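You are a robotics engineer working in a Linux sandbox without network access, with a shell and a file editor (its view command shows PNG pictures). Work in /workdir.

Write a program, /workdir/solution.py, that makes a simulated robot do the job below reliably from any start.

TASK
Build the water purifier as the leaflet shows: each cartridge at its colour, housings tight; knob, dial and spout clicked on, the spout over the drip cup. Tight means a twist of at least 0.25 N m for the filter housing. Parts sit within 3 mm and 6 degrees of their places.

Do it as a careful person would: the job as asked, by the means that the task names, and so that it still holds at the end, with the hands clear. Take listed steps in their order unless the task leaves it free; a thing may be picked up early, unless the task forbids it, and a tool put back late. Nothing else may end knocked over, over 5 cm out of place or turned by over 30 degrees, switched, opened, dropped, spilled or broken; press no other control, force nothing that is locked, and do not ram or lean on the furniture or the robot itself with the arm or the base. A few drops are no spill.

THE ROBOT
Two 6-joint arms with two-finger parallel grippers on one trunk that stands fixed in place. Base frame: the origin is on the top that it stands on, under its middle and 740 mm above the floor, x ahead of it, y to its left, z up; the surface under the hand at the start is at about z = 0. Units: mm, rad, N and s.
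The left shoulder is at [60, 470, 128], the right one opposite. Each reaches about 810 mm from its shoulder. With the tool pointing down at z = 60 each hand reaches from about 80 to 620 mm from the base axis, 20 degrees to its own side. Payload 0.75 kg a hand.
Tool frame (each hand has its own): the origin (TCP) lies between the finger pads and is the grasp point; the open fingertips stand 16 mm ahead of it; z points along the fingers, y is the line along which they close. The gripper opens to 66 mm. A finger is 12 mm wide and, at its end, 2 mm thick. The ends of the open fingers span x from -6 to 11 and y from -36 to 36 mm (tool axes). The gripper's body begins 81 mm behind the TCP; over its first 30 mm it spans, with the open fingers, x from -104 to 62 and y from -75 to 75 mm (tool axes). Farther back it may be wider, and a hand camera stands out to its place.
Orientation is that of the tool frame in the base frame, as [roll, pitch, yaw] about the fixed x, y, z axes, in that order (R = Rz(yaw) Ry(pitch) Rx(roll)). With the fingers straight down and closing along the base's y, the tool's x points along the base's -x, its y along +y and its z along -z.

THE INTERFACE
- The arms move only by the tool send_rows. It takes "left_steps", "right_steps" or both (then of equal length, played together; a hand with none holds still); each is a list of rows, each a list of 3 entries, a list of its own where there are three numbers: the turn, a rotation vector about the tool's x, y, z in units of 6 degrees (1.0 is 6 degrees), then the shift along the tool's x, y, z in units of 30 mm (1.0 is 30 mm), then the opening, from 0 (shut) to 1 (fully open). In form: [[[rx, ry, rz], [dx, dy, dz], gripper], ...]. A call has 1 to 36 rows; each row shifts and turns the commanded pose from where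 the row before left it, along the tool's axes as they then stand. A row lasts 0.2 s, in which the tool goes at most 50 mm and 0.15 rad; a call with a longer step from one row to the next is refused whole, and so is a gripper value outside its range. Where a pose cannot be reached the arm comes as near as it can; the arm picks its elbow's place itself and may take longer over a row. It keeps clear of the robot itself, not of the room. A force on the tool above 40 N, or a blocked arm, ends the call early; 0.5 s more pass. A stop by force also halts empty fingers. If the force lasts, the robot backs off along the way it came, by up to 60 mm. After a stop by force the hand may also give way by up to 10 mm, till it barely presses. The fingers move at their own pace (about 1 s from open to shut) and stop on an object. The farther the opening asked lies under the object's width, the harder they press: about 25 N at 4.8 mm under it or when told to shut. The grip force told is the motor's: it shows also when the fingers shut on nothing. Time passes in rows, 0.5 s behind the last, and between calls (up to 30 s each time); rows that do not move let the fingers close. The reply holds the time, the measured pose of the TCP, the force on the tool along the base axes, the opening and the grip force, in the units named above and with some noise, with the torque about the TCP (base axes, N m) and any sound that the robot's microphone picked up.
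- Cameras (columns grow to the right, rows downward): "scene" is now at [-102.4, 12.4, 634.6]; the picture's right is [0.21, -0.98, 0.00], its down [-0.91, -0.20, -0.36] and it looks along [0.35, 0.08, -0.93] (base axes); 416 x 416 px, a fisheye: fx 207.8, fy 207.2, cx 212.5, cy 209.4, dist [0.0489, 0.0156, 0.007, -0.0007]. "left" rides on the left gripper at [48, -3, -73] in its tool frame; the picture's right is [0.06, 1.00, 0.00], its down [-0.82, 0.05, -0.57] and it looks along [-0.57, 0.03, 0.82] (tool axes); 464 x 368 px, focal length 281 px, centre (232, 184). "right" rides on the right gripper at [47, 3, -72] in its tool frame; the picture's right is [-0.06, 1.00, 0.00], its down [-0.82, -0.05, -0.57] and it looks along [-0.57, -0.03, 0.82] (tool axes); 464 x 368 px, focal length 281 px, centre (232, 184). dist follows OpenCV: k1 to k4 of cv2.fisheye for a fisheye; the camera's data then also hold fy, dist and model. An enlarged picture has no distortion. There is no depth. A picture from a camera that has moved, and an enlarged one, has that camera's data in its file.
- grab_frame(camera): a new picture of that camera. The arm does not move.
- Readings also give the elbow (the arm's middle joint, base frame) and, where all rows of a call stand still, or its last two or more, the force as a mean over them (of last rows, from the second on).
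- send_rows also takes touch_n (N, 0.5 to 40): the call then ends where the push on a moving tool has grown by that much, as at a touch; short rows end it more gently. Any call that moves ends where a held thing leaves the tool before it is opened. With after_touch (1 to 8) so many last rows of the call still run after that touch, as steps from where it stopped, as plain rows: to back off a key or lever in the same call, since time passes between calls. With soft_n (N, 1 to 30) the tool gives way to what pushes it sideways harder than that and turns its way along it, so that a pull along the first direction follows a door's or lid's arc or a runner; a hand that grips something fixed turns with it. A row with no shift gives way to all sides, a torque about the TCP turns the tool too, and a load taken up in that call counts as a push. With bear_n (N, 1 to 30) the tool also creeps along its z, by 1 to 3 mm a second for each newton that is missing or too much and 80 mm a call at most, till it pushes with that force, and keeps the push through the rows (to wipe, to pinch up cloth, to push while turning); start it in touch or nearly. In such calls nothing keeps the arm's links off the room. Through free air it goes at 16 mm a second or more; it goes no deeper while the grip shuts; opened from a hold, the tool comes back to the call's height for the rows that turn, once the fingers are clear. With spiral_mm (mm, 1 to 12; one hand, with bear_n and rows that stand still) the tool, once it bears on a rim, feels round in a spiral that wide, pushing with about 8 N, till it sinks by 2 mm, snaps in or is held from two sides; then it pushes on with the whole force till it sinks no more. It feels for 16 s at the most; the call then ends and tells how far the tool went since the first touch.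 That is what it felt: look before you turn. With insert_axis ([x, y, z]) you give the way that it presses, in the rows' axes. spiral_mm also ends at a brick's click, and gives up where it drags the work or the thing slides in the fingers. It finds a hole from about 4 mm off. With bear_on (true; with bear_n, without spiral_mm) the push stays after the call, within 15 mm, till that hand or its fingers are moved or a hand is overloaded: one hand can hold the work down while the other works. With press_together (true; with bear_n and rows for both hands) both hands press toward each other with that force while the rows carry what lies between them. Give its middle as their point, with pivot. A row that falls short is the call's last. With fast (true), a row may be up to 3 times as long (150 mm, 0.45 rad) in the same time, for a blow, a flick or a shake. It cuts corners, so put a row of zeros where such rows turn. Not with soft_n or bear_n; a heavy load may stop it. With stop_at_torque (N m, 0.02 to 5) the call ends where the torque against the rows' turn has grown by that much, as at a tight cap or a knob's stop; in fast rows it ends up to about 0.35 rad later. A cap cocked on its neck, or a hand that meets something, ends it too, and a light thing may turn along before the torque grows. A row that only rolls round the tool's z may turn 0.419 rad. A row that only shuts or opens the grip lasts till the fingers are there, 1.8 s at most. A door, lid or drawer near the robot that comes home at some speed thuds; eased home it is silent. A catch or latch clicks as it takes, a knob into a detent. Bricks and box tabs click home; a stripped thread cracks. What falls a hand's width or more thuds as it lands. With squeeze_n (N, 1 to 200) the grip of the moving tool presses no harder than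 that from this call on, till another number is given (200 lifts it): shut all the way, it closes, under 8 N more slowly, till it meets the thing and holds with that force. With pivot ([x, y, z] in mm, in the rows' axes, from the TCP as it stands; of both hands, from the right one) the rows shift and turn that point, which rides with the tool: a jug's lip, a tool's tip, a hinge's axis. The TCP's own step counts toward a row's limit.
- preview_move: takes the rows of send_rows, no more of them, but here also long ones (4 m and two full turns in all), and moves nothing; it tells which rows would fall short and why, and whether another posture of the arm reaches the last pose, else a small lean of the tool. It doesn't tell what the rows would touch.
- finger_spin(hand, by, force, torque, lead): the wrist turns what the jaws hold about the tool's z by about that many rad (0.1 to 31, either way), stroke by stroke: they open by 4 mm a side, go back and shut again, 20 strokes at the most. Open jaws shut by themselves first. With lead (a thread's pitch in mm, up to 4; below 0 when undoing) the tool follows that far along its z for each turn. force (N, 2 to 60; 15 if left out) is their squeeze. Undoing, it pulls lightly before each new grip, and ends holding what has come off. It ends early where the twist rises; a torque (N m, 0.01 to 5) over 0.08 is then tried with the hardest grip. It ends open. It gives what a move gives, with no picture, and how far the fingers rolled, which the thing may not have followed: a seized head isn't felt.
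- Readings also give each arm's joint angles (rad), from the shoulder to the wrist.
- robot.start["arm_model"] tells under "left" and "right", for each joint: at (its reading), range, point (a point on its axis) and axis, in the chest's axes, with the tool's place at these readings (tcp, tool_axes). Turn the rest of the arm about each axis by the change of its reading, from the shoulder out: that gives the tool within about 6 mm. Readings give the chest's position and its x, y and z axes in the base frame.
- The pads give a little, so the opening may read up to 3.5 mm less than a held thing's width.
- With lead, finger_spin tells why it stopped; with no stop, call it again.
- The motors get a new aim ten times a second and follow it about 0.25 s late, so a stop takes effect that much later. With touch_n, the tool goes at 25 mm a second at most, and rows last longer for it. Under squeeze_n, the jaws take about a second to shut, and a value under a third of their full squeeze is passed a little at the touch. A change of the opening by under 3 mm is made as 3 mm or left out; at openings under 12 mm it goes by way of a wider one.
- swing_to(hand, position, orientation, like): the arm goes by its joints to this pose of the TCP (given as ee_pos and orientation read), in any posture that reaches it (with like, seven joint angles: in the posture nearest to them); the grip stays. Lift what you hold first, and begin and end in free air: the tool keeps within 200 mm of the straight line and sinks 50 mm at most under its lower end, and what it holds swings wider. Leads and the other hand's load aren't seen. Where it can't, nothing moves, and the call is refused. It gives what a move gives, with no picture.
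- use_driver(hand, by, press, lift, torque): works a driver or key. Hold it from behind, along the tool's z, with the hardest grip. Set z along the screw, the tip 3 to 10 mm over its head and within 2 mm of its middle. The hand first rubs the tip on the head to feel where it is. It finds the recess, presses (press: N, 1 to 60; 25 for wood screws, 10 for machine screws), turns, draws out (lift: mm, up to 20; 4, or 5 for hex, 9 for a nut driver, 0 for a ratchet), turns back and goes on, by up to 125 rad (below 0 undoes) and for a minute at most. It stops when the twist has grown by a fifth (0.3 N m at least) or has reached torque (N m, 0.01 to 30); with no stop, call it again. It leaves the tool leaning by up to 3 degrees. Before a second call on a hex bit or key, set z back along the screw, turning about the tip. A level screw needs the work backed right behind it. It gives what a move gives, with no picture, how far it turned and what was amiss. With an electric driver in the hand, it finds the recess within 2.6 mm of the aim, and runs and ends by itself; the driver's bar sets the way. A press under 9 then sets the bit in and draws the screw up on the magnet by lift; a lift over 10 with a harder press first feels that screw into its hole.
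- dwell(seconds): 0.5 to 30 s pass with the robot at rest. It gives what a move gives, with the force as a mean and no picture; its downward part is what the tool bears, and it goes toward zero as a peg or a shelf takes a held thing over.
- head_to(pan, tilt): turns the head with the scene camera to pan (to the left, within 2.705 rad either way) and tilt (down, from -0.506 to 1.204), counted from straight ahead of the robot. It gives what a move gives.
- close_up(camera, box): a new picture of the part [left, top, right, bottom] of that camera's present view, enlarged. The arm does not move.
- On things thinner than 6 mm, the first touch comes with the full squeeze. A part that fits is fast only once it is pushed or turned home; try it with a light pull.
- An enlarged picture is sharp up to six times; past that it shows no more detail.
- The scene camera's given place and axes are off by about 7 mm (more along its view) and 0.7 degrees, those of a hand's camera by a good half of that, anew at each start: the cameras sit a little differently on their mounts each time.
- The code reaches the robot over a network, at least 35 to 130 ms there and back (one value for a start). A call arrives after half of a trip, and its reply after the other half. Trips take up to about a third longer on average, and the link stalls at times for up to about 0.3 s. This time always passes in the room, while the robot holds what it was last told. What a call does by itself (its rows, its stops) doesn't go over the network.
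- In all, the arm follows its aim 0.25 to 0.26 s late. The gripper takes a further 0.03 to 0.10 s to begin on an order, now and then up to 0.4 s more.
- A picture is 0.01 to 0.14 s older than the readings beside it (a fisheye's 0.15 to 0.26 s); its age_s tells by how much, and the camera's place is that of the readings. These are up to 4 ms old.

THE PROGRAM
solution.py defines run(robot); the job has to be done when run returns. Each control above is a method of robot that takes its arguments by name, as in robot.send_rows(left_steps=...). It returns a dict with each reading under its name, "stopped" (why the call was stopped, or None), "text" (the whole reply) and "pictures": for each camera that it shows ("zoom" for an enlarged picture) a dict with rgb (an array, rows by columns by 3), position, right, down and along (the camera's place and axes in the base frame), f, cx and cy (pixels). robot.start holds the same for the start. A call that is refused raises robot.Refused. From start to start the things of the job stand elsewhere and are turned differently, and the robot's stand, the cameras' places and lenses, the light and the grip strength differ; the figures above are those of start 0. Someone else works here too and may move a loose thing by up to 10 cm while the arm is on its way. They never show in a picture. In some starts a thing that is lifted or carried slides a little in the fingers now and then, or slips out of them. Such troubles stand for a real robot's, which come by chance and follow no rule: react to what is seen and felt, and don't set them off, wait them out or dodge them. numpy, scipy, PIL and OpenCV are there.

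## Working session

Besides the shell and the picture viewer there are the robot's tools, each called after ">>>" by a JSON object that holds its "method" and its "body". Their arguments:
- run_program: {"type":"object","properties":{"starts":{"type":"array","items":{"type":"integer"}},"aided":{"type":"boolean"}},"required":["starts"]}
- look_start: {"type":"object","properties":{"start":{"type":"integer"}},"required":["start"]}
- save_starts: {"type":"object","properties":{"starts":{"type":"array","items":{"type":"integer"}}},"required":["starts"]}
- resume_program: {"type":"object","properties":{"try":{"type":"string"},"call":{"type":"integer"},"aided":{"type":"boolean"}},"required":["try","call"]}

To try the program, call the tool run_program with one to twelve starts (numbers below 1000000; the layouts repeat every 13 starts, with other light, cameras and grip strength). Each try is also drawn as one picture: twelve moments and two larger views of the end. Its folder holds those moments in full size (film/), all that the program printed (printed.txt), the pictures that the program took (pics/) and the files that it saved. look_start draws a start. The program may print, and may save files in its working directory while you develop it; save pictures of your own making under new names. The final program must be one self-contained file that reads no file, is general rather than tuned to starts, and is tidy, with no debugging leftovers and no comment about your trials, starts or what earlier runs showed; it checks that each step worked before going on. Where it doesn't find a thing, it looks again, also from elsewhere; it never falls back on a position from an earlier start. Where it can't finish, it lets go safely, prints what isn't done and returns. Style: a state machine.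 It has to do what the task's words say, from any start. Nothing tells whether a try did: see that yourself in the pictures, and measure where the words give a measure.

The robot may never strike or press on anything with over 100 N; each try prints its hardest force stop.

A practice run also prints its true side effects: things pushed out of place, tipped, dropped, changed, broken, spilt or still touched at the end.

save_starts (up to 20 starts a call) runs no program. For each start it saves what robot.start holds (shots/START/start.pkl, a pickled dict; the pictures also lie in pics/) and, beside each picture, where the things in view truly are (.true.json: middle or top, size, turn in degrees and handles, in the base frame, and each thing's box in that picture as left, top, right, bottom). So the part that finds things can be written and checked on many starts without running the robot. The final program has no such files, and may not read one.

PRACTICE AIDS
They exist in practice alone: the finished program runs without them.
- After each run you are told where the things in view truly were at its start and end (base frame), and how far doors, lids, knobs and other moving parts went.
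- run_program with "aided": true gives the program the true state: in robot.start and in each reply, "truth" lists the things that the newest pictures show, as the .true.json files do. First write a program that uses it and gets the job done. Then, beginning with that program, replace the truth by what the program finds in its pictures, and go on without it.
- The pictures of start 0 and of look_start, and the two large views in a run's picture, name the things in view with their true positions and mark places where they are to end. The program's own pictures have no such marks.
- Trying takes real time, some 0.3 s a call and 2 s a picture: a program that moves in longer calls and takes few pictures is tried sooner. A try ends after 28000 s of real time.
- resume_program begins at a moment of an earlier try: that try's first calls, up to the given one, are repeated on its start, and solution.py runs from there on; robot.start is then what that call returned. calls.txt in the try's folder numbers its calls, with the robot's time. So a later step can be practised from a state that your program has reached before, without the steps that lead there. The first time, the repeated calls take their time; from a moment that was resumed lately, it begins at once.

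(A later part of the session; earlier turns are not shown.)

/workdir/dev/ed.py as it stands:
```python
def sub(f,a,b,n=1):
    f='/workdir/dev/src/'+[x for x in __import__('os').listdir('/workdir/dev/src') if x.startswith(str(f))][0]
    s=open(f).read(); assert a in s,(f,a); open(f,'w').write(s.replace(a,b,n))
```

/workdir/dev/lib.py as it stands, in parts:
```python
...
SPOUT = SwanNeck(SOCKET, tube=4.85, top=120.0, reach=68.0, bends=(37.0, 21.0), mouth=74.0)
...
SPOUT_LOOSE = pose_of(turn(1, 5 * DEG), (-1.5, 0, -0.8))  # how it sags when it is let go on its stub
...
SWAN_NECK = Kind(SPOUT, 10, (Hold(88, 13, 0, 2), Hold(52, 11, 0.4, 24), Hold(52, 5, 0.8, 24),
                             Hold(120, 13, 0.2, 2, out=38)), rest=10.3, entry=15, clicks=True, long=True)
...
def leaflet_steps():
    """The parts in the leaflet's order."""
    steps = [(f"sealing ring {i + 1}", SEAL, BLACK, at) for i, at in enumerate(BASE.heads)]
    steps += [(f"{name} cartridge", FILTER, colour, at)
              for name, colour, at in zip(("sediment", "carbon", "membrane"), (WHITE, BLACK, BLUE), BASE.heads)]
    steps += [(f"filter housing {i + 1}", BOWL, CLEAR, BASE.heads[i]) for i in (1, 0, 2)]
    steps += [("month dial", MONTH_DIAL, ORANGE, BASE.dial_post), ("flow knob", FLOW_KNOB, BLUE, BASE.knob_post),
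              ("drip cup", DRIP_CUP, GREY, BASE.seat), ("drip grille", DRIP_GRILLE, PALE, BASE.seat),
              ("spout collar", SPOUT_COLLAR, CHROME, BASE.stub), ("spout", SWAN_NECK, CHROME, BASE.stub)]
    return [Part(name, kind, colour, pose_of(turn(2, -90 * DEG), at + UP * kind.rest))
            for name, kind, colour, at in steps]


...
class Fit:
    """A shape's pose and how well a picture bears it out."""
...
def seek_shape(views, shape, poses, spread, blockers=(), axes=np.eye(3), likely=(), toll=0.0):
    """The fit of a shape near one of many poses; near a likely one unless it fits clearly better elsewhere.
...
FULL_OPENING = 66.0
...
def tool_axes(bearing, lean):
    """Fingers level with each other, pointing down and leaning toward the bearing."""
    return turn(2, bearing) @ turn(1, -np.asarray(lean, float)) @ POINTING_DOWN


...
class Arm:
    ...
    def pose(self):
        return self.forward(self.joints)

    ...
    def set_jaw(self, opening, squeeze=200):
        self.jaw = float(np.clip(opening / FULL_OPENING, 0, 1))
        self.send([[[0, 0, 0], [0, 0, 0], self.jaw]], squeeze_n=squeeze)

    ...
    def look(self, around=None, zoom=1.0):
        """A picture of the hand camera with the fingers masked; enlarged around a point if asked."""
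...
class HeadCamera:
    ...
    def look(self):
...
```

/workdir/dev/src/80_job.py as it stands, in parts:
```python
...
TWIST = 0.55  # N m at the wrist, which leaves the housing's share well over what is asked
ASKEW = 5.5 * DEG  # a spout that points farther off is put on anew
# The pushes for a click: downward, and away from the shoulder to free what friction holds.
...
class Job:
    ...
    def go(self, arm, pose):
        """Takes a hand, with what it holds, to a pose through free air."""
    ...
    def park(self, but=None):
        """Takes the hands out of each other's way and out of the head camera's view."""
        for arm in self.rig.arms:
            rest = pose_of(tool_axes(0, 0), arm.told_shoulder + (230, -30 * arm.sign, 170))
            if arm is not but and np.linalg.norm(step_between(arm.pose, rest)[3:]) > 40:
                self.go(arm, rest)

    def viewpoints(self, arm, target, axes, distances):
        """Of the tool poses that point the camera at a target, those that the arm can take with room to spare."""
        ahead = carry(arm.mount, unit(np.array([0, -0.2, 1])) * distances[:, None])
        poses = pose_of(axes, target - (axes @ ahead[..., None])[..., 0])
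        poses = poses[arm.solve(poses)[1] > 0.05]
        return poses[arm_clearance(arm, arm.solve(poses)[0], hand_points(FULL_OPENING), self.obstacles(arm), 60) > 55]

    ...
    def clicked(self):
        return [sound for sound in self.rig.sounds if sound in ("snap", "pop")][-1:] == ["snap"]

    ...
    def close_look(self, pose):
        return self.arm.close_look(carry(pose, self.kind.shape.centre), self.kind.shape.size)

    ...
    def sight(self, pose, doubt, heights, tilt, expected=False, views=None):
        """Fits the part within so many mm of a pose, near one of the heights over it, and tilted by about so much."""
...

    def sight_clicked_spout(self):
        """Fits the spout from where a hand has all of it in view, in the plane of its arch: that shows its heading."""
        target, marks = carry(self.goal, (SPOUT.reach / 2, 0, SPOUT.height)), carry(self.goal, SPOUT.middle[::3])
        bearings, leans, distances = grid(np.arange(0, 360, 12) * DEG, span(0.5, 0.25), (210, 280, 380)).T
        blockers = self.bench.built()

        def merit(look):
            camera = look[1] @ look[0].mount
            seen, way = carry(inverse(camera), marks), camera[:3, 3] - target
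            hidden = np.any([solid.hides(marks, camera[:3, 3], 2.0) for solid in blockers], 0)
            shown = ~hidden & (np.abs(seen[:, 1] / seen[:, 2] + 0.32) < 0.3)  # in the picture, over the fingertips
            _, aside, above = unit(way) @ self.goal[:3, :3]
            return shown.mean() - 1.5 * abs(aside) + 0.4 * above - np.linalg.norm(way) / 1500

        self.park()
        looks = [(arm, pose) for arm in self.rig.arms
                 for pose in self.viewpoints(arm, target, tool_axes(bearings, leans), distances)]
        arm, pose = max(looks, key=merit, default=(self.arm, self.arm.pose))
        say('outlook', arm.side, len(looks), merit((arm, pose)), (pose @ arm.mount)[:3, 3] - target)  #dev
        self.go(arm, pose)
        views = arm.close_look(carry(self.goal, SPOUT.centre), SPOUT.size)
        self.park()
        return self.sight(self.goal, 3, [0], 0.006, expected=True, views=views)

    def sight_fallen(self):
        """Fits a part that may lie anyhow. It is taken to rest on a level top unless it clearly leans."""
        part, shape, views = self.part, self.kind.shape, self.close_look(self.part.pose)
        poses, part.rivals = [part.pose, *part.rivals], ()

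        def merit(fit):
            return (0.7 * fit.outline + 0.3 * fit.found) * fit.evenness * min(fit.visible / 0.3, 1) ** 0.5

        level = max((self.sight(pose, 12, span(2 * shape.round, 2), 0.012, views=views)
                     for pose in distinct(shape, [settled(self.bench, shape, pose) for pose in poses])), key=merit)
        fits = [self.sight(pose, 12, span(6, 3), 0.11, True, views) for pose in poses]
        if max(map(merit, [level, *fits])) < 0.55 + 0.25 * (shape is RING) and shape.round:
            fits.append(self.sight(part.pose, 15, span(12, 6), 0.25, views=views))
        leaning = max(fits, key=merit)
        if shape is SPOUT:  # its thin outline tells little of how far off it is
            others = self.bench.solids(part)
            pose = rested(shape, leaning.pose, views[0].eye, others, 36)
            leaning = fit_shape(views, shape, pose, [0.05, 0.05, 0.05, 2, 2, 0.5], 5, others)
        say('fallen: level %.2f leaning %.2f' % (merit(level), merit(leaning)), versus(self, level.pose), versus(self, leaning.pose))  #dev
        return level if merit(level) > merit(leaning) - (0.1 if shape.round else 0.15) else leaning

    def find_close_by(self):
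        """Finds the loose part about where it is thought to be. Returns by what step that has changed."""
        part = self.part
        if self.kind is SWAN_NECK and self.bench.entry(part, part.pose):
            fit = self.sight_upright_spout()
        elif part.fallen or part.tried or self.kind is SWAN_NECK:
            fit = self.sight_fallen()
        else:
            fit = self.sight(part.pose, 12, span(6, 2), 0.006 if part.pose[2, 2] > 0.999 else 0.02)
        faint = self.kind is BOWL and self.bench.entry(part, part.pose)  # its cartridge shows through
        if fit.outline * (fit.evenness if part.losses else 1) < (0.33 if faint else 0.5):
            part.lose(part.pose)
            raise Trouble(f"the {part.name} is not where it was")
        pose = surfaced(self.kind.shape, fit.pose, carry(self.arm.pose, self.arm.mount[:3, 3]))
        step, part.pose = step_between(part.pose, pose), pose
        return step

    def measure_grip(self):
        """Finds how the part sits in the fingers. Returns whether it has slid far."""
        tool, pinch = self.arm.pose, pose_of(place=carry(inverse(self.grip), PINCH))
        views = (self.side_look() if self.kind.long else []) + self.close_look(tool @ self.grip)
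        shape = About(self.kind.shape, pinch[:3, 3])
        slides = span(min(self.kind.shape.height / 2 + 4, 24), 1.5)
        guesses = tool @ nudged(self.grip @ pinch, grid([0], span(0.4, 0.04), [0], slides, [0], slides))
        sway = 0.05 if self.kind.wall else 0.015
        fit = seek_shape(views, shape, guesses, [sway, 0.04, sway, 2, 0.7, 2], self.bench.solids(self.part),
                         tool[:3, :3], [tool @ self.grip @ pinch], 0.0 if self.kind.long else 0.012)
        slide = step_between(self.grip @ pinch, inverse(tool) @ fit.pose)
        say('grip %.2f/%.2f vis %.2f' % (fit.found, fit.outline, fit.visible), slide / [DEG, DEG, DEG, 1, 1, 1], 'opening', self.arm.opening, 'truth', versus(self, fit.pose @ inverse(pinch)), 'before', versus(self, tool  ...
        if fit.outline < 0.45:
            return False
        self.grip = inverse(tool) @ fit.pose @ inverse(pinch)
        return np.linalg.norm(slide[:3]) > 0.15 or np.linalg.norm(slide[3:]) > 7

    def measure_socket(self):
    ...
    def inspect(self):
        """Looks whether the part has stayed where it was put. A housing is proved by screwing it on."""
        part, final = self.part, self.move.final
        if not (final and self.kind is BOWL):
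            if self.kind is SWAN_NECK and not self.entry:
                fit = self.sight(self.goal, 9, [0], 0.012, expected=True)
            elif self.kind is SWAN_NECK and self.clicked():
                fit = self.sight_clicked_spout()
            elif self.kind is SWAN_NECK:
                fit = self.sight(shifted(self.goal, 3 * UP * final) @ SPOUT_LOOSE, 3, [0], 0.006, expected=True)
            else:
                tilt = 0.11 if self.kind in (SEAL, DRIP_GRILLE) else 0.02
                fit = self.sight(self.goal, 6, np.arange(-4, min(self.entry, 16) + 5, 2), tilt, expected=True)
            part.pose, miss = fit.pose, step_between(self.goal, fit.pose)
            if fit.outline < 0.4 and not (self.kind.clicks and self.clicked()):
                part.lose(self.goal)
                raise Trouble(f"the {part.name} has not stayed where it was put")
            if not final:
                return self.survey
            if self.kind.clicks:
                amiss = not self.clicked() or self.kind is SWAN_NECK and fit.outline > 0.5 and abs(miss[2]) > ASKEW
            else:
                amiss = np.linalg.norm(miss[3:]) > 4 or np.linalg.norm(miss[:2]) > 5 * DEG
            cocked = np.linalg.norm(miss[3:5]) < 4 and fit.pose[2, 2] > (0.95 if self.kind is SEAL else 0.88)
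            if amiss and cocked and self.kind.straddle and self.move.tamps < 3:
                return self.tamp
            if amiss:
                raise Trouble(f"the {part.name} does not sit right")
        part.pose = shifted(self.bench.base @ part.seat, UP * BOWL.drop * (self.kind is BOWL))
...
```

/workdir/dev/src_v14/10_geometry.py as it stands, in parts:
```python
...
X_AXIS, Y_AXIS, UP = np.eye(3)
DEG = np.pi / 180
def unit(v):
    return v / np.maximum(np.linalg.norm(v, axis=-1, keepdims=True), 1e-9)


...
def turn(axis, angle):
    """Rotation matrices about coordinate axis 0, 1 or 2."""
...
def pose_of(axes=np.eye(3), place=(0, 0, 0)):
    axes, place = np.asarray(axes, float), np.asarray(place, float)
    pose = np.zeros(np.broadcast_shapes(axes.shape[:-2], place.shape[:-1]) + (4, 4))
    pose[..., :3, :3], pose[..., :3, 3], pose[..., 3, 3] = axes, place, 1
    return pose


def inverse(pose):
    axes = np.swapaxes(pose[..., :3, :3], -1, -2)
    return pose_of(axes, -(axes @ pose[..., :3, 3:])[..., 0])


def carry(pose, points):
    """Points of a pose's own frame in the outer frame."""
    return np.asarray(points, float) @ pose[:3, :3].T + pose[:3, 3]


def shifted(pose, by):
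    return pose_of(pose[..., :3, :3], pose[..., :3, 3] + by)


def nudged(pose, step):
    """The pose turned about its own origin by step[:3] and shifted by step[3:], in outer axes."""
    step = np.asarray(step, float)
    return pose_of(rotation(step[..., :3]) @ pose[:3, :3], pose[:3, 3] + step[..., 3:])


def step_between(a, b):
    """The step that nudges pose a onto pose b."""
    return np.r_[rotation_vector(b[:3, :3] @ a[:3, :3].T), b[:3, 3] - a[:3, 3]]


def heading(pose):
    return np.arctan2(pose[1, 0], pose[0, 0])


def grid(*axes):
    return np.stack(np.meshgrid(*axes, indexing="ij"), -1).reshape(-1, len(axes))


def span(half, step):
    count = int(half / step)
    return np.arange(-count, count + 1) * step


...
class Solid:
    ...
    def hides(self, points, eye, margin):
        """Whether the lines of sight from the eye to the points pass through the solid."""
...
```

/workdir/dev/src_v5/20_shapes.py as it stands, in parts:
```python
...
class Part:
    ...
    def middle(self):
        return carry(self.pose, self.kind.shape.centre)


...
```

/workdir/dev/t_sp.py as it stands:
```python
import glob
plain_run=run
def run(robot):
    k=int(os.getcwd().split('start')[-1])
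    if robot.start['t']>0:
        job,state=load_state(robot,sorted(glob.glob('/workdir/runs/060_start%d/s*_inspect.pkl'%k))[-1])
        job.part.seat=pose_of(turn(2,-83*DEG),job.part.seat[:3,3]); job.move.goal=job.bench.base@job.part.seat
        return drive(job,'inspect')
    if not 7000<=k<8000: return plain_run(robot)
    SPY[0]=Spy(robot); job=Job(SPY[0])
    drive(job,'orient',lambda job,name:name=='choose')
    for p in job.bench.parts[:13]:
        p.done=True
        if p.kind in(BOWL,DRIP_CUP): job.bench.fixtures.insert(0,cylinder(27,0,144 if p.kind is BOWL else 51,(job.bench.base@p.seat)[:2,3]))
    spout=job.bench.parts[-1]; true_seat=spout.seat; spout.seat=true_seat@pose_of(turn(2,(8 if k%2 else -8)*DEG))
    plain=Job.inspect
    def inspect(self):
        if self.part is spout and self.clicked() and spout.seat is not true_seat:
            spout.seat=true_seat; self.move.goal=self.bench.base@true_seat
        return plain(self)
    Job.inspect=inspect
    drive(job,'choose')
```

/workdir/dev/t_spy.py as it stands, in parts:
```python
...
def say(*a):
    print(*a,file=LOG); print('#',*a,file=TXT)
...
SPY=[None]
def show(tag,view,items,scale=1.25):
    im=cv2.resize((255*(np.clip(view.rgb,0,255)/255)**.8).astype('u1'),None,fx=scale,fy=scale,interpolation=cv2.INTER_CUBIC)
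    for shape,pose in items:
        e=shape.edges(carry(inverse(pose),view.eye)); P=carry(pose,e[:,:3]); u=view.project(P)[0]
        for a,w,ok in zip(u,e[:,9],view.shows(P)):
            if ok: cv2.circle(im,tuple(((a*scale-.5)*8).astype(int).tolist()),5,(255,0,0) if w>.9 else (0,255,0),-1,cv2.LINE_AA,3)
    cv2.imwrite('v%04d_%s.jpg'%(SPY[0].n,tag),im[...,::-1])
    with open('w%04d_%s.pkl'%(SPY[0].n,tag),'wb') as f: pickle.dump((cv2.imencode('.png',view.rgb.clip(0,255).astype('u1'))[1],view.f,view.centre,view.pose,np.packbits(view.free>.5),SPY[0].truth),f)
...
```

```bash
cd /workdir/dev; cat > e.py <<'EOF'
from ed import sub
s=open('src/80_job.py').read()
a=s.index('    def sight_clicked_spout(self):'); b=s.index('    def sight_fallen(self):')
new='''    def sight_heading(self, pose):
        """The pose of a spout on its stub, turned as a look from above shows it. From there the hand has all of
        it in view, in the plane of its arch."""
        target, marks = carry(pose, (SPOUT.reach / 2, 0, SPOUT.height)), carry(pose, SPOUT.middle[::3])
        bearings, leans, distances = grid(np.arange(0, 360, 12) * DEG, span(0.5, 0.25), (210, 280, 380)).T
        built = self.bench.built()

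        def merit(look):
            camera = look[1] @ look[0].mount
            seen, way = carry(inverse(camera), marks), camera[:3, 3] - target
            hidden = np.any([solid.hides(marks, camera[:3, 3], 2.0) for solid in built], 0)
            shown = ~hidden & (np.abs(seen[:, 1] / seen[:, 2] + 0.32) < 0.3)  # in the picture, over the fingertips
            _, aside, above = unit(way) @ pose[:3, :3]
            return shown.mean() - 1.5 * abs(aside) + 0.4 * above - np.linalg.norm(way) / 1500

        self.park()
        looks = [(arm, tool) for arm in self.rig.arms
                 for tool in self.viewpoints(arm, target, tool_axes(bearings, leans), distances)]
        if not looks:
            return pose
        arm, tool = max(looks, key=merit)
        say('outlook', arm.side, len(looks), merit((arm, tool)), (tool @ arm.mount)[:3, 3] - target)  #dev
        arm.set_jaw(FULL_OPENING)
        self.go(arm, tool)
        views = arm.close_look(carry(pose, SPOUT.centre), SPOUT.size)
        guesses = nudged(pose, grid([0], [0], span(0.42, 0.02), span(6, 1), span(6, 1), [0]))
        fit = seek_shape(views, SPOUT, guesses, [0.006, 0.006, 0.05, 2, 2, 0.5], built)
        say('HEADING outline %.2f' % fit.outline, 'before', off_heading(self, pose), 'after', off_heading(self, fit.pose), step_between(pose, fit.pose)[3:]); show('top', views[-1], [(SPOUT, fit.pose)])  #dev
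        self.park()
        return nudged(pose, step_between(pose, fit.pose) * (0, 0, fit.outline > 0.6, 0, 0, 0))

'''
s=s[:a]+new+s[b:]
open('src/80_job.py','w').write(s)
sub(80,'''            elif self.kind is SWAN_NECK and self.clicked():
                fit = self.sight_clicked_spout()
            elif self.kind is SWAN_NECK:
                fit = self.sight(shifted(self.goal, 3 * UP * final) @ SPOUT_LOOSE, 3, [0], 0.006, expected=True)
''','''            elif self.kind is SWAN_NECK and self.clicked():
                fit = Fit(self.sight_heading(self.goal))
            elif self.kind is SWAN_NECK:
                fit = self.sight(shifted(self.goal, 3 * UP * final) @ SPOUT_LOOSE, 3, [0], 0.006, expected=True)
                fit.pose = self.sight_heading(fit.pose) if fit.outline >= 0.4 else fit.pose
''')
sub(80,"self.kind is SWAN_NECK and fit.outline > 0.5 and abs(miss[2]) > ASKEW","self.kind is SWAN_NECK and abs(miss[2]) > ASKEW")
sub(80,"ASKEW = 5.5 * DEG","ASKEW = 7 * DEG")
sub(20,"turn(2, -90 * DEG), at","turn(2, -91 * DEG), at")
sub(80,'''        step, part.pose = step_between(part.pose, pose), pose
''','''        step, part.pose = step_between(part.pose, pose), pose
        self.kind is SWAN_NECK and say('HEADING located', off_heading(self, pose), 'step %.1f' % (step[2] / DEG))  #dev
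''')
sub(80,'''        self.grip = inverse(tool) @ fit.pose @ inverse(pinch)
''','''        self.grip = inverse(tool) @ fit.pose @ inverse(pinch)
        self.kind is SWAN_NECK and say('HEADING held', off_heading(self, tool @ self.grip))  #dev
''')
EOF
python3 e.py; cat >> t_spy.py <<'EOF'
def off_heading(job,pose):
    """own heading minus the true one, both against the base"""
    T=[t for t in SPY[0].truth or [] if 'swan' in t['name']]; b=SPY[0].known.get('base')
    if not T or not b: return 'nan'
    return '%.1f'%((heading(inverse(job.bench.base)@pose)/DEG+90-(T[0]['yaw']-b['yaw'])+180)%360-180)
EOF
python3 - <<'EOF'
s=open('/workdir/dev/t_sp.py').read()
s=s.replace("if not 7000<=k<8000","if not 7000<=k<9000").replace("spout.seat=true_seat@pose_of(turn(2,(8 if k%2 else -8)*DEG))","spout.seat=true_seat@pose_of(turn(2,(9 if k%2 else -9)*DEG)) if k<8000 else true_seat")
open('/workdir/dev/t_sp.py','w').write(s)
EOF
sed -n '/^def nudged/,/^def [a-z]/p;/^def step_between/,/^def [a-z]/p' src/10_geometry.py; python3 undef.py; python3 build.py t_spy.py t_sp.py; python3 -c "
print([ (k,k%13) for k in range(8000,8060) if k%13 in (8,12,0,1,7)])"
```

```text
def nudged(pose, step):
    """The pose turned about its own origin by step[:3] and shifted by step[3:], in outer axes."""
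    step = np.asarray(step, float)
    return pose_of(rotation(step[..., :3]) @ pose[:3, :3], pose[:3, 3] + step[..., 3:])


def step_between(a, b):
def step_between(a, b):
    """The step that nudges pose a onto pose b."""
    return np.r_[rotation_vector(b[:3, :3] @ a[:3, :3].T), b[:3, 3] - a[:3, 3]]


def heading(pose):
unused ['run']
[(8002, 7), (8003, 8), (8007, 12), (8008, 0), (8009, 1), (8015, 7), (8016, 8), (8020, 12), (8021, 0), (8022, 1), (8028, 7), (8029, 8), (8033, 12), (8034, 0), (8035, 1), (8041, 7), (8042, 8), (8046, 12), (8047, 0), (8048, 1), (8054, 7), (8055, 8), (8059, 12)]
```

>>> {"method": "run_program", "body": {"starts": [8002,8003,8007,8008,8009,8015,8016,8020,8021,8022,8029,8033], "aided": true}}

```text
start 8002: the program ran to its end; ended at 277 s after 161 calls; force stops 0; side effects: none; picture: runs/066_start8002/film.png
truly, at the start (base frame, mm): purifier base middle [266.0, 8.0, 28.0], turned -170.0 degrees; sealing ring middle [353.0, 317.0, 17.0], turned -81.0 degrees; sediment cartridge middle [373.0, -270.0, 48.0], turned -103.0 degrees; sealing ring middle [338.0, 406.0, 17.0], turned -81.0 degrees; carbon cartridge middle [311.0, -445.0, 48.0], turned 77.0 degrees; sealing ring middle [324.0, 495.0, 17.0], turned -81.0 degrees; membrane cartridge middle [475.0, -229.0, 48.0], turned -67.0 degrees; spout collar middle [225.0, 378.0, 5.0], turned 157.0 degrees; drip cup middle [196.0, -198.0, 11.0], turned -99.0 degrees; drip grille middle [485.0, 167.0, 5.0], turned -178.0 degrees; filter housing middle [502.0, -117.0, 29.0], turned -102.0 degrees; filter housing middle [623.0, -239.0, 29.0], turned -51.0 degrees; filter housing middle [463.0, -360.0, 57.0], turned -124.0 degrees; swan-neck spout middle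 [316.0, -147.0, 73.0], turned -109.0 degrees; flow knob middle [215.0, -303.0, 10.0], turned -153.0 degrees; month dial middle [199.0, -410.0, 7.0], turned -120.0 degrees
truly, at the end (base frame, mm): purifier base middle [266.0, 8.0, 28.0], turned -169.0 degrees; sealing ring middle [353.0, 317.0, 17.0], turned -81.0 degrees; sediment cartridge middle [373.0, -270.0, 48.0], turned -103.0 degrees; sealing ring middle [338.0, 406.0, 17.0], turned -81.0 degrees; carbon cartridge middle [311.0, -445.0, 48.0], turned 77.0 degrees; sealing ring middle [324.0, 495.0, 17.0], turned -81.0 degrees; membrane cartridge middle [475.0, -229.0, 48.0], turned -67.0 degrees; spout collar middle [147.0, -49.0, 31.0], turned 124.0 degrees; drip cup middle [196.0, -198.0, 11.0], turned -99.0 degrees; drip grille middle [485.0, 167.0, 5.0], turned -178.0 degrees; filter housing middle [502.0, -117.0, 29.0], turned -102.0 degrees; filter housing middle [623.0, -239.0, 29.0], turned -51.0 degrees; filter housing middle [463.0, -360.0, 57.0], turned -124.0 degrees; swan-neck spout middle [141.0, -19.0, 99.0], turned -169.0 degrees; flow knob middle [215.0, -303.0, 10.0], turned -153.0 degrees; month dial middle [199.0, -410.0, 7.0], turned -120.0 degrees
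the purifier is built

start 8003: the program ran to its end; ended at 443 s after 256 calls; force stops 0; side effects: none; picture: runs/066_start8003/film.png
truly, at the start (base frame, mm): purifier base middle [265.0, 42.0, 28.0], turned -179.0 degrees; sealing ring middle [303.0, 270.0, 17.0], turned -61.0 degrees; sediment cartridge middle [181.0, -259.0, 48.0], turned -74.0 degrees; sealing ring middle [259.0, 348.0, 17.0], turned -61.0 degrees; carbon cartridge middle [310.0, -446.0, 48.0], turned 37.0 degrees; sealing ring middle [215.0, 427.0, 17.0], turned -61.0 degrees; membrane cartridge middle [257.0, -288.0, 48.0], turned -115.0 degrees; spout collar middle [217.0, 168.0, 5.0], turned -49.0 degrees; drip cup middle [215.0, -374.0, 11.0], turned 154.0 degrees; drip grille middle [396.0, 353.0, 5.0], turned -85.0 degrees; filter housing middle [383.0, -158.0, 29.0], turned -57.0 degrees; filter housing middle [429.0, -303.0, 29.0], turned 160.0 degrees; filter housing middle [444.0, -401.0, 57.0], turned -96.0 degrees; swan-neck spout middle [251.0, -159.0, 73.0], turned -117.0 degrees; flow knob middle [281.0, -84.0, 10.0], turned 46.0 degrees; month dial middle [127.0, -136.0, 7.0], turned 40.0 degrees
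truly, at the end (base frame, mm): purifier base middle [265.0, 43.0, 28.0], turned -180.0 degrees; sealing ring middle [303.0, 270.0, 17.0], turned -61.0 degrees; sediment cartridge middle [181.0, -259.0, 48.0], turned -74.0 degrees; sealing ring middle [259.0, 348.0, 17.0], turned -61.0 degrees; carbon cartridge middle [310.0, -446.0, 48.0], turned 37.0 degrees; sealing ring middle [215.0, 427.0, 17.0], turned -61.0 degrees; membrane cartridge middle [257.0, -288.0, 48.0], turned -115.0 degrees; spout collar middle [138.0, 7.0, 31.0], turned 12.0 degrees; drip cup middle [215.0, -374.0, 11.0], turned 154.0 degrees; drip grille middle [396.0, 353.0, 5.0], turned -85.0 degrees; filter housing middle [383.0, -158.0, 29.0], turned -57.0 degrees; filter housing middle [429.0, -303.0, 29.0], turned 160.0 degrees; filter housing middle [444.0, -401.0, 57.0], turned -96.0 degrees; swan-neck spout middle [138.0, 39.0, 99.0], turned -180.0 degrees; flow knob middle [281.0, -84.0, 10.0], turned 46.0 degrees; month dial middle [127.0, -136.0, 7.0], turned 40.0 degrees
setback: the spout has not clicked on
setback: the spout is not where it was
setback: the spout does not sit right
the purifier is built

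start 8007: the program ran to its end; ended at 288 s after 160 calls; force stops 0; side effects: none; picture: runs/066_start8007/film.png
truly, at the start (base frame, mm): purifier base middle [424.0, -43.0, 28.0], turned 98.0 degrees; sealing ring middle [274.0, 148.0, 17.0], turned -87.0 degrees; sediment cartridge middle [298.0, -483.0, 48.0], turned -101.0 degrees; sealing ring middle [269.0, 238.0, 17.0], turned -87.0 degrees; carbon cartridge middle [311.0, -578.0, 48.0], turned -4.0 degrees; sealing ring middle [264.0, 328.0, 17.0], turned -87.0 degrees; membrane cartridge middle [314.0, -375.0, 48.0], turned 105.0 degrees; spout collar middle [180.0, 143.0, 5.0], turned 23.0 degrees; drip cup middle [164.0, -221.0, 11.0], turned 129.0 degrees; drip grille middle [357.0, 350.0, 5.0], turned 14.0 degrees; filter housing middle [475.0, -280.0, 29.0], turned -10.0 degrees; filter housing middle [427.0, -392.0, 57.0], turned -115.0 degrees; filter housing middle [573.0, -452.0, 29.0], turned -19.0 degrees; swan-neck spout middle [326.0, -274.0, 73.0], turned -90.0 degrees; flow knob middle [282.0, -130.0, 10.0], turned 156.0 degrees; month dial middle [394.0, -515.0, 7.0], turned 173.0 degrees
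truly, at the end (base frame, mm): purifier base middle [424.0, -43.0, 28.0], turned 98.0 degrees; sealing ring middle [274.0, 148.0, 17.0], turned -87.0 degrees; sediment cartridge middle [298.0, -483.0, 48.0], turned -101.0 degrees; sealing ring middle [269.0, 238.0, 17.0], turned -87.0 degrees; carbon cartridge middle [311.0, -578.0, 48.0], turned -4.0 degrees; sealing ring middle [264.0, 328.0, 17.0], turned -87.0 degrees; membrane cartridge middle [314.0, -375.0, 48.0], turned 105.0 degrees; spout collar middle [372.0, 78.0, 31.0], turned 86.0 degrees; drip cup middle [164.0, -221.0, 11.0], turned 129.0 degrees; drip grille middle [357.0, 350.0, 5.0], turned 14.0 degrees; filter housing middle [475.0, -280.0, 29.0], turned -10.0 degrees; filter housing middle [427.0, -392.0, 57.0], turned -115.0 degrees; filter housing middle [573.0, -452.0, 29.0], turned -19.0 degrees; swan-neck spout middle [402.0, 83.0, 99.0], turned 100.0 degrees; flow knob middle [282.0, -130.0, 10.0], turned 156.0 degrees; month dial middle [394.0, -515.0, 7.0], turned 173.0 degrees
the purifier is built

start 8008: the program ran to its end; ended at 475 s after 271 calls; force stops 0; side effects: none; picture: runs/066_start8008/film.png
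truly, at the start (base frame, mm): purifier base middle [273.0, 33.0, 28.0], turned 156.0 degrees; sealing ring middle [377.0, 315.0, 17.0], turned -79.0 degrees; sediment cartridge middle [318.0, -372.0, 48.0], turned -26.0 degrees; sealing ring middle [360.0, 403.0, 17.0], turned -79.0 degrees; carbon cartridge middle [261.0, -470.0, 48.0], turned -103.0 degrees; sealing ring middle [343.0, 492.0, 17.0], turned -79.0 degrees; membrane cartridge middle [395.0, -259.0, 48.0], turned 60.0 degrees; spout collar middle [248.0, 264.0, 5.0], turned -68.0 degrees; drip cup middle [196.0, -228.0, 11.0], turned 112.0 degrees; drip grille middle [494.0, 448.0, 5.0], turned -50.0 degrees; filter housing middle [464.0, -160.0, 29.0], turned -14.0 degrees; filter housing middle [493.0, -298.0, 57.0], turned -85.0 degrees; filter housing middle [445.0, -403.0, 29.0], turned -160.0 degrees; swan-neck spout middle [313.0, -147.0, 73.0], turned -104.0 degrees; flow knob middle [80.0, -260.0, 10.0], turned 38.0 degrees; month dial middle [193.0, -303.0, 7.0], turned 97.0 degrees
truly, at the end (base frame, mm): purifier base middle [273.0, 34.0, 28.0], turned 156.0 degrees; sealing ring middle [377.0, 315.0, 17.0], turned -79.0 degrees; sediment cartridge middle [318.0, -372.0, 48.0], turned -26.0 degrees; sealing ring middle [360.0, 403.0, 17.0], turned -79.0 degrees; carbon cartridge middle [261.0, -470.0, 48.0], turned -103.0 degrees; sealing ring middle [343.0, 492.0, 17.0], turned -79.0 degrees; membrane cartridge middle [395.0, -259.0, 48.0], turned 60.0 degrees; spout collar middle [143.0, 54.0, 31.0], turned 61.0 degrees; drip cup middle [196.0, -228.0, 11.0], turned 112.0 degrees; drip grille middle [494.0, 448.0, 5.0], turned -50.0 degrees; filter housing middle [464.0, -160.0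, 29.0], turned -14.0 degrees; filter housing middle [493.0, -298.0, 57.0], turned -85.0 degrees; filter housing middle [445.0, -403.0, 29.0], turned -160.0 degrees; swan-neck spout middle [156.0, 82.0, 99.0], turned 155.0 degrees; flow knob middle [80.0, -260.0, 10.0], turned 38.0 degrees; month dial middle [193.0, -303.0, 7.0], turned 97.0 degrees
setback: the spout does not go on
the purifier is built

start 8009: the program ran to its end; ended at 315 s after 189 calls; force stops 0; side effects: none; picture: runs/066_start8009/film.png
truly, at the start (base frame, mm): purifier base middle [243.0, -8.0, 28.0], turned 87.0 degrees; sealing ring middle [394.0, 171.0, 17.0], turned -93.0 degrees; sediment cartridge middle [325.0, -387.0, 48.0], turned -77.0 degrees; sealing ring middle [399.0, 260.0, 17.0], turned -93.0 degrees; carbon cartridge middle [311.0, -448.0, 48.0], turned -93.0 degrees; sealing ring middle [404.0, 350.0, 17.0], turned -93.0 degrees; membrane cartridge middle [344.0, -317.0, 48.0], turned 93.0 degrees; spout collar middle [487.0, -50.0, 5.0], turned 112.0 degrees; drip cup middle [196.0, -439.0, 11.0], turned 104.0 degrees; drip grille middle [504.0, 209.0, 5.0], turned -167.0 degrees; filter housing middle [457.0, -195.0, 29.0], turned 67.0 degrees; filter housing middle [453.0, -311.0, 29.0], turned 4.0 degrees; filter housing middle [415.0, -480.0, 29.0], turned 157.0 degrees; swan-neck spout middle [291.0, -237.0, 73.0], turned -80.0 degrees; flow knob middle [476.0, -382.0, 10.0], turned 127.0 degrees; month dial middle [126.0, -290.0, 7.0], turned 80.0 degrees
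truly, at the end (base frame, mm): purifier base middle [244.0, -8.0, 28.0], turned 87.0 degrees; sealing ring middle [394.0, 171.0, 17.0], turned -93.0 degrees; sediment cartridge middle [325.0, -387.0, 48.0], turned -77.0 degrees; sealing ring middle [399.0, 260.0, 17.0], turned -93.0 degrees; carbon cartridge middle [311.0, -448.0, 48.0], turned -93.0 degrees; sealing ring middle [404.0, 350.0, 17.0], turned -93.0 degrees; membrane cartridge middle [344.0, -317.0, 48.0], turned 93.0 degrees; spout collar middle [216.0, 120.0, 31.0], turned 96.0 degrees; drip cup middle [196.0, -439.0, 11.0], turned 104.0 degrees; drip grille middle [504.0, 209.0, 5.0], turned -167.0 degrees; filter housing middle [457.0, -195.0, 29.0], turned 67.0 degrees; filter housing middle [453.0, -311.0, 29.0], turned 4.0 degrees; filter housing middle [415.0, -480.0, 29.0], turned 157.0 degrees; swan-neck spout middle [247.0, 118.0, 99.0], turned 86.0 degrees; flow knob middle [476.0, -382.0, 10.0], turned 127.0 degrees; month dial middle [126.0, -290.0, 7.0], turned 80.0 degrees
the purifier is built

start 8015: the program ran to its end; ended at 292 s after 165 calls; force stops 0; side effects: none; picture: runs/066_start8015/film.png
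truly, at the start (base frame, mm): purifier base middle [266.0, 8.0, 28.0], turned -170.0 degrees; sealing ring middle [353.0, 317.0, 17.0], turned -81.0 degrees; sediment cartridge middle [373.0, -270.0, 48.0], turned -103.0 degrees; sealing ring middle [338.0, 406.0, 17.0], turned -81.0 degrees; carbon cartridge middle [311.0, -445.0, 48.0], turned 77.0 degrees; sealing ring middle [324.0, 495.0, 17.0], turned -81.0 degrees; membrane cartridge middle [475.0, -229.0, 48.0], turned -67.0 degrees; spout collar middle [225.0, 378.0, 5.0], turned 157.0 degrees; drip cup middle [196.0, -198.0, 11.0], turned -99.0 degrees; drip grille middle [485.0, 167.0, 5.0], turned -178.0 degrees; filter housing middle [502.0, -117.0, 29.0], turned -102.0 degrees; filter housing middle [623.0, -239.0, 29.0], turned -51.0 degrees; filter housing middle [463.0, -360.0, 57.0], turned -124.0 degrees; swan-neck spout middle [316.0, -147.0, 73.0], turned -109.0 degrees; flow knob middle [215.0, -303.0, 10.0], turned -153.0 degrees; month dial middle [199.0, -410.0, 7.0], turned -120.0 degrees
truly, at the end (base frame, mm): purifier base middle [265.0, 8.0, 28.0], turned -169.0 degrees; sealing ring middle [353.0, 317.0, 17.0], turned -81.0 degrees; sediment cartridge middle [373.0, -270.0, 48.0], turned -103.0 degrees; sealing ring middle [338.0, 406.0, 17.0], turned -81.0 degrees; carbon cartridge middle [311.0, -445.0, 48.0], turned 77.0 degrees; sealing ring middle [324.0, 495.0, 17.0], turned -81.0 degrees; membrane cartridge middle [475.0, -229.0, 48.0], turned -67.0 degrees; spout collar middle [146.0, -49.0, 31.0], turned 105.0 degrees; drip cup middle [196.0, -198.0, 11.0], turned -99.0 degrees; drip grille middle [485.0, 167.0, 5.0], turned -178.0 degrees; filter housing middle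 [502.0, -117.0, 29.0], turned -102.0 degrees; filter housing middle [623.0, -239.0, 29.0], turned -51.0 degrees; filter housing middle [463.0, -360.0, 57.0], turned -124.0 degrees; swan-neck spout middle [141.0, -19.0, 99.0], turned -169.0 degrees; flow knob middle [215.0, -303.0, 10.0], turned -153.0 degrees; month dial middle [199.0, -410.0, 7.0], turned -120.0 degrees
the purifier is built

start 8016: the program ran to its end; ended at 348 s after 221 calls; force stops 0; side effects: none; picture: runs/066_start8016/film.png
truly, at the start (base frame, mm): purifier base middle [265.0, 42.0, 28.0], turned -179.0 degrees; sealing ring middle [303.0, 270.0, 17.0], turned -61.0 degrees; sediment cartridge middle [181.0, -259.0, 48.0], turned -74.0 degrees; sealing ring middle [259.0, 348.0, 17.0], turned -61.0 degrees; carbon cartridge middle [310.0, -446.0, 48.0], turned 37.0 degrees; sealing ring middle [215.0, 427.0, 17.0], turned -61.0 degrees; membrane cartridge middle [257.0, -288.0, 48.0], turned -115.0 degrees; spout collar middle [217.0, 168.0, 5.0], turned -49.0 degrees; drip cup middle [215.0, -374.0, 11.0], turned 154.0 degrees; drip grille middle [396.0, 353.0, 5.0], turned -85.0 degrees; filter housing middle [383.0, -158.0, 29.0], turned -57.0 degrees; filter housing middle [429.0, -303.0, 29.0], turned 160.0 degrees; filter housing middle [444.0, -401.0, 57.0], turned -96.0 degrees; swan-neck spout middle [251.0, -159.0, 73.0], turned -117.0 degrees; flow knob middle [281.0, -84.0, 10.0], turned 46.0 degrees; month dial middle [127.0, -136.0, 7.0], turned 40.0 degrees
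truly, at the end (base frame, mm): purifier base middle [265.0, 42.0, 28.0], turned -179.0 degrees; sealing ring middle [303.0, 270.0, 17.0], turned -61.0 degrees; sediment cartridge middle [181.0, -259.0, 48.0], turned -74.0 degrees; sealing ring middle [259.0, 348.0, 17.0], turned -61.0 degrees; carbon cartridge middle [310.0, -446.0, 48.0], turned 37.0 degrees; sealing ring middle [215.0, 427.0, 17.0], turned -61.0 degrees; membrane cartridge middle [257.0, -288.0, 48.0], turned -115.0 degrees; spout collar middle [138.0, 7.0, 31.0], turned 14.0 degrees; drip cup middle [215.0, -374.0, 11.0], turned 154.0 degrees; drip grille middle [396.0, 353.0, 5.0], turned -85.0 degrees; filter housing middle [383.0, -158.0, 29.0], turned -57.0 degrees; filter housing middle [429.0, -303.0, 29.0], turned 160.0 degrees; filter housing middle [444.0, -401.0, 57.0], turned -96.0 degrees; swan-neck spout middle [138.0, 38.0, 99.0], turned -179.0 degrees; flow knob middle [281.0, -84.0, 10.0], turned 46.0 degrees; month dial middle [127.0, -136.0, 7.0], turned 40.0 degrees
the purifier is built

start 8020: the program ran to its end; ended at 313 s after 182 calls; force stops 0; side effects: none; picture: runs/066_start8020/film.png
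truly, at the start (base frame, mm): purifier base middle [424.0, -43.0, 28.0], turned 98.0 degrees; sealing ring middle [274.0, 148.0, 17.0], turned -87.0 degrees; sediment cartridge middle [298.0, -483.0, 48.0], turned -101.0 degrees; sealing ring middle [269.0, 238.0, 17.0], turned -87.0 degrees; carbon cartridge middle [311.0, -578.0, 48.0], turned -4.0 degrees; sealing ring middle [264.0, 328.0, 17.0], turned -87.0 degrees; membrane cartridge middle [314.0, -375.0, 48.0], turned 105.0 degrees; spout collar middle [180.0, 143.0, 5.0], turned 23.0 degrees; drip cup middle [164.0, -221.0, 11.0], turned 129.0 degrees; drip grille middle [357.0, 350.0, 5.0], turned 14.0 degrees; filter housing middle [475.0, -280.0, 29.0], turned -10.0 degrees; filter housing middle [427.0, -392.0, 57.0], turned -115.0 degrees; filter housing middle [573.0, -452.0, 29.0], turned -19.0 degrees; swan-neck spout middle [326.0, -274.0, 73.0], turned -90.0 degrees; flow knob middle [282.0, -130.0, 10.0], turned 156.0 degrees; month dial middle [394.0, -515.0, 7.0], turned 173.0 degrees
truly, at the end (base frame, mm): purifier base middle [422.0, -42.0, 28.0], turned 99.0 degrees; sealing ring middle [274.0, 148.0, 17.0], turned -87.0 degrees; sediment cartridge middle [298.0, -483.0, 48.0], turned -101.0 degrees; sealing ring middle [269.0, 238.0, 17.0], turned -87.0 degrees; carbon cartridge middle [311.0, -578.0, 48.0], turned -4.0 degrees; sealing ring middle [264.0, 328.0, 17.0], turned -87.0 degrees; membrane cartridge middle [314.0, -375.0, 48.0], turned 105.0 degrees; spout collar middle [370.0, 79.0, 31.0], turned 85.0 degrees; drip cup middle [164.0, -221.0, 11.0], turned 129.0 degrees; drip grille middle [357.0, 350.0, 5.0], turned 14.0 degrees; filter housing middle [475.0, -280.0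, 29.0], turned -10.0 degrees; filter housing middle [427.0, -392.0, 57.0], turned -115.0 degrees; filter housing middle [573.0, -452.0, 29.0], turned -19.0 degrees; swan-neck spout middle [401.0, 83.0, 99.0], turned 97.0 degrees; flow knob middle [282.0, -130.0, 10.0], turned 156.0 degrees; month dial middle [394.0, -515.0, 7.0], turned 173.0 degrees
the purifier is built

start 8021: the program ran to its end; ended at 354 s after 201 calls; force stops 0; side effects: none; picture: runs/066_start8021/film.png
truly, at the start (base frame, mm): purifier base middle [273.0, 33.0, 28.0], turned 156.0 degrees; sealing ring middle [377.0, 315.0, 17.0], turned -79.0 degrees; sediment cartridge middle [318.0, -372.0, 48.0], turned -26.0 degrees; sealing ring middle [360.0, 403.0, 17.0], turned -79.0 degrees; carbon cartridge middle [261.0, -470.0, 48.0], turned -103.0 degrees; sealing ring middle [343.0, 492.0, 17.0], turned -79.0 degrees; membrane cartridge middle [395.0, -259.0, 48.0], turned 60.0 degrees; spout collar middle [248.0, 264.0, 5.0], turned -68.0 degrees; drip cup middle [196.0, -228.0, 11.0], turned 112.0 degrees; drip grille middle [494.0, 448.0, 5.0], turned -50.0 degrees; filter housing middle [464.0, -160.0, 29.0], turned -14.0 degrees; filter housing middle [493.0, -298.0, 57.0], turned -85.0 degrees; filter housing middle [445.0, -403.0, 29.0], turned -160.0 degrees; swan-neck spout middle [313.0, -147.0, 73.0], turned -104.0 degrees; flow knob middle [80.0, -260.0, 10.0], turned 38.0 degrees; month dial middle [193.0, -303.0, 7.0], turned 97.0 degrees
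truly, at the end (base frame, mm): purifier base middle [273.0, 33.0, 28.0], turned 156.0 degrees; sealing ring middle [377.0, 315.0, 17.0], turned -79.0 degrees; sediment cartridge middle [318.0, -372.0, 48.0], turned -26.0 degrees; sealing ring middle [360.0, 403.0, 17.0], turned -79.0 degrees; carbon cartridge middle [261.0, -470.0, 48.0], turned -103.0 degrees; sealing ring middle [343.0, 492.0, 17.0], turned -79.0 degrees; membrane cartridge middle [395.0, -259.0, 48.0], turned 60.0 degrees; spout collar middle [143.0, 52.0, 31.0], turned 56.0 degrees; drip cup middle [196.0, -228.0, 11.0], turned 112.0 degrees; drip grille middle [494.0, 448.0, 5.0], turned -50.0 degrees; filter housing middle [464.0, -160.0, 29.0], turned -14.0 degrees; filter housing middle [493.0, -298.0, 57.0], turned -85.0 degrees; filter housing middle [445.0, -403.0, 29.0], turned -160.0 degrees; swan-neck spout middle [155.0, 81.0, 99.0], turned 157.0 degrees; flow knob middle [80.0, -260.0, 10.0], turned 38.0 degrees; month dial middle [193.0, -303.0, 7.0], turned 97.0 degrees
the purifier is built

start 8022: the program ran to its end; ended at 309 s after 177 calls; force stops 0; side effects: none; picture: runs/066_start8022/film.png
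truly, at the start (base frame, mm): purifier base middle [243.0, -9.0, 28.0], turned 87.0 degrees; sealing ring middle [394.0, 170.0, 17.0], turned -93.0 degrees; sediment cartridge middle [324.0, -387.0, 48.0], turned -77.0 degrees; sealing ring middle [399.0, 260.0, 17.0], turned -93.0 degrees; carbon cartridge middle [311.0, -448.0, 48.0], turned -93.0 degrees; sealing ring middle [405.0, 350.0, 17.0], turned -93.0 degrees; membrane cartridge middle [344.0, -317.0, 48.0], turned 93.0 degrees; spout collar middle [487.0, -50.0, 5.0], turned 112.0 degrees; drip cup middle [196.0, -439.0, 11.0], turned 104.0 degrees; drip grille middle [504.0, 209.0, 5.0], turned -167.0 degrees; filter housing middle [457.0, -195.0, 29.0], turned 67.0 degrees; filter housing middle [453.0, -311.0, 29.0], turned 4.0 degrees; filter housing middle [415.0, -480.0, 29.0], turned 157.0 degrees; swan-neck spout middle [291.0, -237.0, 73.0], turned -80.0 degrees; flow knob middle [476.0, -382.0, 10.0], turned 127.0 degrees; month dial middle [126.0, -290.0, 7.0], turned 80.0 degrees
truly, at the end (base frame, mm): purifier base middle [243.0, -9.0, 28.0], turned 87.0 degrees; sealing ring middle [394.0, 170.0, 17.0], turned -93.0 degrees; sediment cartridge middle [324.0, -387.0, 48.0], turned -77.0 degrees; sealing ring middle [399.0, 260.0, 17.0], turned -93.0 degrees; carbon cartridge middle [311.0, -448.0, 48.0], turned -93.0 degrees; sealing ring middle [405.0, 350.0, 17.0], turned -93.0 degrees; membrane cartridge middle [344.0, -317.0, 48.0], turned 93.0 degrees; spout collar middle [216.0, 120.0, 31.0], turned 101.0 degrees; drip cup middle [196.0, -439.0, 11.0], turned 104.0 degrees; drip grille middle [504.0, 209.0, 5.0], turned -167.0 degrees; filter housing middle [457.0, -195.0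, 29.0], turned 67.0 degrees; filter housing middle [453.0, -311.0, 29.0], turned 4.0 degrees; filter housing middle [415.0, -480.0, 29.0], turned 157.0 degrees; swan-neck spout middle [247.0, 118.0, 99.0], turned 87.0 degrees; flow knob middle [476.0, -382.0, 10.0], turned 127.0 degrees; month dial middle [126.0, -290.0, 7.0], turned 80.0 degrees
the purifier is built

start 8029: the program ran to its end; ended at 307 s after 180 calls; force stops 0; side effects: none; picture: runs/066_start8029/film.png
truly, at the start (base frame, mm): purifier base middle [265.0, 42.0, 28.0], turned -179.0 degrees; sealing ring middle [303.0, 270.0, 17.0], turned -61.0 degrees; sediment cartridge middle [181.0, -259.0, 48.0], turned -74.0 degrees; sealing ring middle [259.0, 348.0, 17.0], turned -61.0 degrees; carbon cartridge middle [310.0, -446.0, 48.0], turned 37.0 degrees; sealing ring middle [215.0, 427.0, 17.0], turned -61.0 degrees; membrane cartridge middle [257.0, -288.0, 48.0], turned -115.0 degrees; spout collar middle [217.0, 168.0, 5.0], turned -49.0 degrees; drip cup middle [215.0, -374.0, 11.0], turned 154.0 degrees; drip grille middle [396.0, 353.0, 5.0], turned -85.0 degrees; filter housing middle [383.0, -158.0, 29.0], turned -57.0 degrees; filter housing middle [429.0, -303.0, 29.0], turned 160.0 degrees; filter housing middle [444.0, -401.0, 57.0], turned -96.0 degrees; swan-neck spout middle [251.0, -159.0, 73.0], turned -117.0 degrees; flow knob middle [281.0, -84.0, 10.0], turned 46.0 degrees; month dial middle [127.0, -136.0, 7.0], turned 40.0 degrees
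truly, at the end (base frame, mm): purifier base middle [265.0, 42.0, 28.0], turned -179.0 degrees; sealing ring middle [303.0, 270.0, 17.0], turned -61.0 degrees; sediment cartridge middle [181.0, -259.0, 48.0], turned -74.0 degrees; sealing ring middle [259.0, 348.0, 17.0], turned -61.0 degrees; carbon cartridge middle [310.0, -446.0, 48.0], turned 37.0 degrees; sealing ring middle [215.0, 427.0, 17.0], turned -61.0 degrees; membrane cartridge middle [257.0, -288.0, 48.0], turned -115.0 degrees; spout collar middle [139.0, 6.0, 31.0], turned 14.0 degrees; drip cup middle [215.0, -374.0, 11.0], turned 154.0 degrees; drip grille middle [396.0, 353.0, 5.0], turned -85.0 degrees; filter housing middle [383.0, -158.0, 29.0], turned -57.0 degrees; filter housing middle [429.0, -303.0, 29.0], turned 160.0 degrees; filter housing middle [444.0, -401.0, 57.0], turned -96.0 degrees; swan-neck spout middle [139.0, 38.0, 99.0], turned 179.0 degrees; flow knob middle [281.0, -84.0, 10.0], turned 46.0 degrees; month dial middle [127.0, -136.0, 7.0], turned 40.0 degrees
the purifier is built

start 8033: the program ran to its end; ended at 295 s after 156 calls; force stops 0; side effects: none; picture: runs/066_start8033/film.png
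truly, at the start (base frame, mm): purifier base middle [424.0, -43.0, 28.0], turned 98.0 degrees; sealing ring middle [274.0, 148.0, 17.0], turned -87.0 degrees; sediment cartridge middle [298.0, -483.0, 48.0], turned -101.0 degrees; sealing ring middle [269.0, 238.0, 17.0], turned -87.0 degrees; carbon cartridge middle [311.0, -578.0, 48.0], turned -4.0 degrees; sealing ring middle [264.0, 328.0, 17.0], turned -87.0 degrees; membrane cartridge middle [314.0, -375.0, 48.0], turned 105.0 degrees; spout collar middle [180.0, 143.0, 5.0], turned 23.0 degrees; drip cup middle [164.0, -221.0, 11.0], turned 129.0 degrees; drip grille middle [357.0, 350.0, 5.0], turned 14.0 degrees; filter housing middle [475.0, -280.0, 29.0], turned -10.0 degrees; filter housing middle [427.0, -392.0, 57.0], turned -115.0 degrees; filter housing middle [573.0, -452.0, 29.0], turned -19.0 degrees; swan-neck spout middle [326.0, -274.0, 73.0], turned -90.0 degrees; flow knob middle [282.0, -130.0, 10.0], turned 156.0 degrees; month dial middle [394.0, -515.0, 7.0], turned 173.0 degrees
truly, at the end (base frame, mm): purifier base middle [424.0, -43.0, 28.0], turned 98.0 degrees; sealing ring middle [274.0, 148.0, 17.0], turned -87.0 degrees; sediment cartridge middle [298.0, -483.0, 48.0], turned -101.0 degrees; sealing ring middle [269.0, 238.0, 17.0], turned -87.0 degrees; carbon cartridge middle [311.0, -578.0, 48.0], turned -4.0 degrees; sealing ring middle [264.0, 328.0, 17.0], turned -87.0 degrees; membrane cartridge middle [314.0, -375.0, 48.0], turned 105.0 degrees; spout collar middle [372.0, 77.0, 31.0], turned 175.0 degrees; drip cup middle [164.0, -221.0, 11.0], turned 129.0 degrees; drip grille middle [357.0, 350.0, 5.0], turned 14.0 degrees; filter housing middle [475.0, -280.0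, 29.0], turned -10.0 degrees; filter housing middle [427.0, -392.0, 57.0], turned -115.0 degrees; filter housing middle [573.0, -452.0, 29.0], turned -19.0 degrees; swan-neck spout middle [402.0, 82.0, 99.0], turned 98.0 degrees; flow knob middle [282.0, -130.0, 10.0], turned 156.0 degrees; month dial middle [394.0, -515.0, 7.0], turned 173.0 degrees
the purifier is built
```

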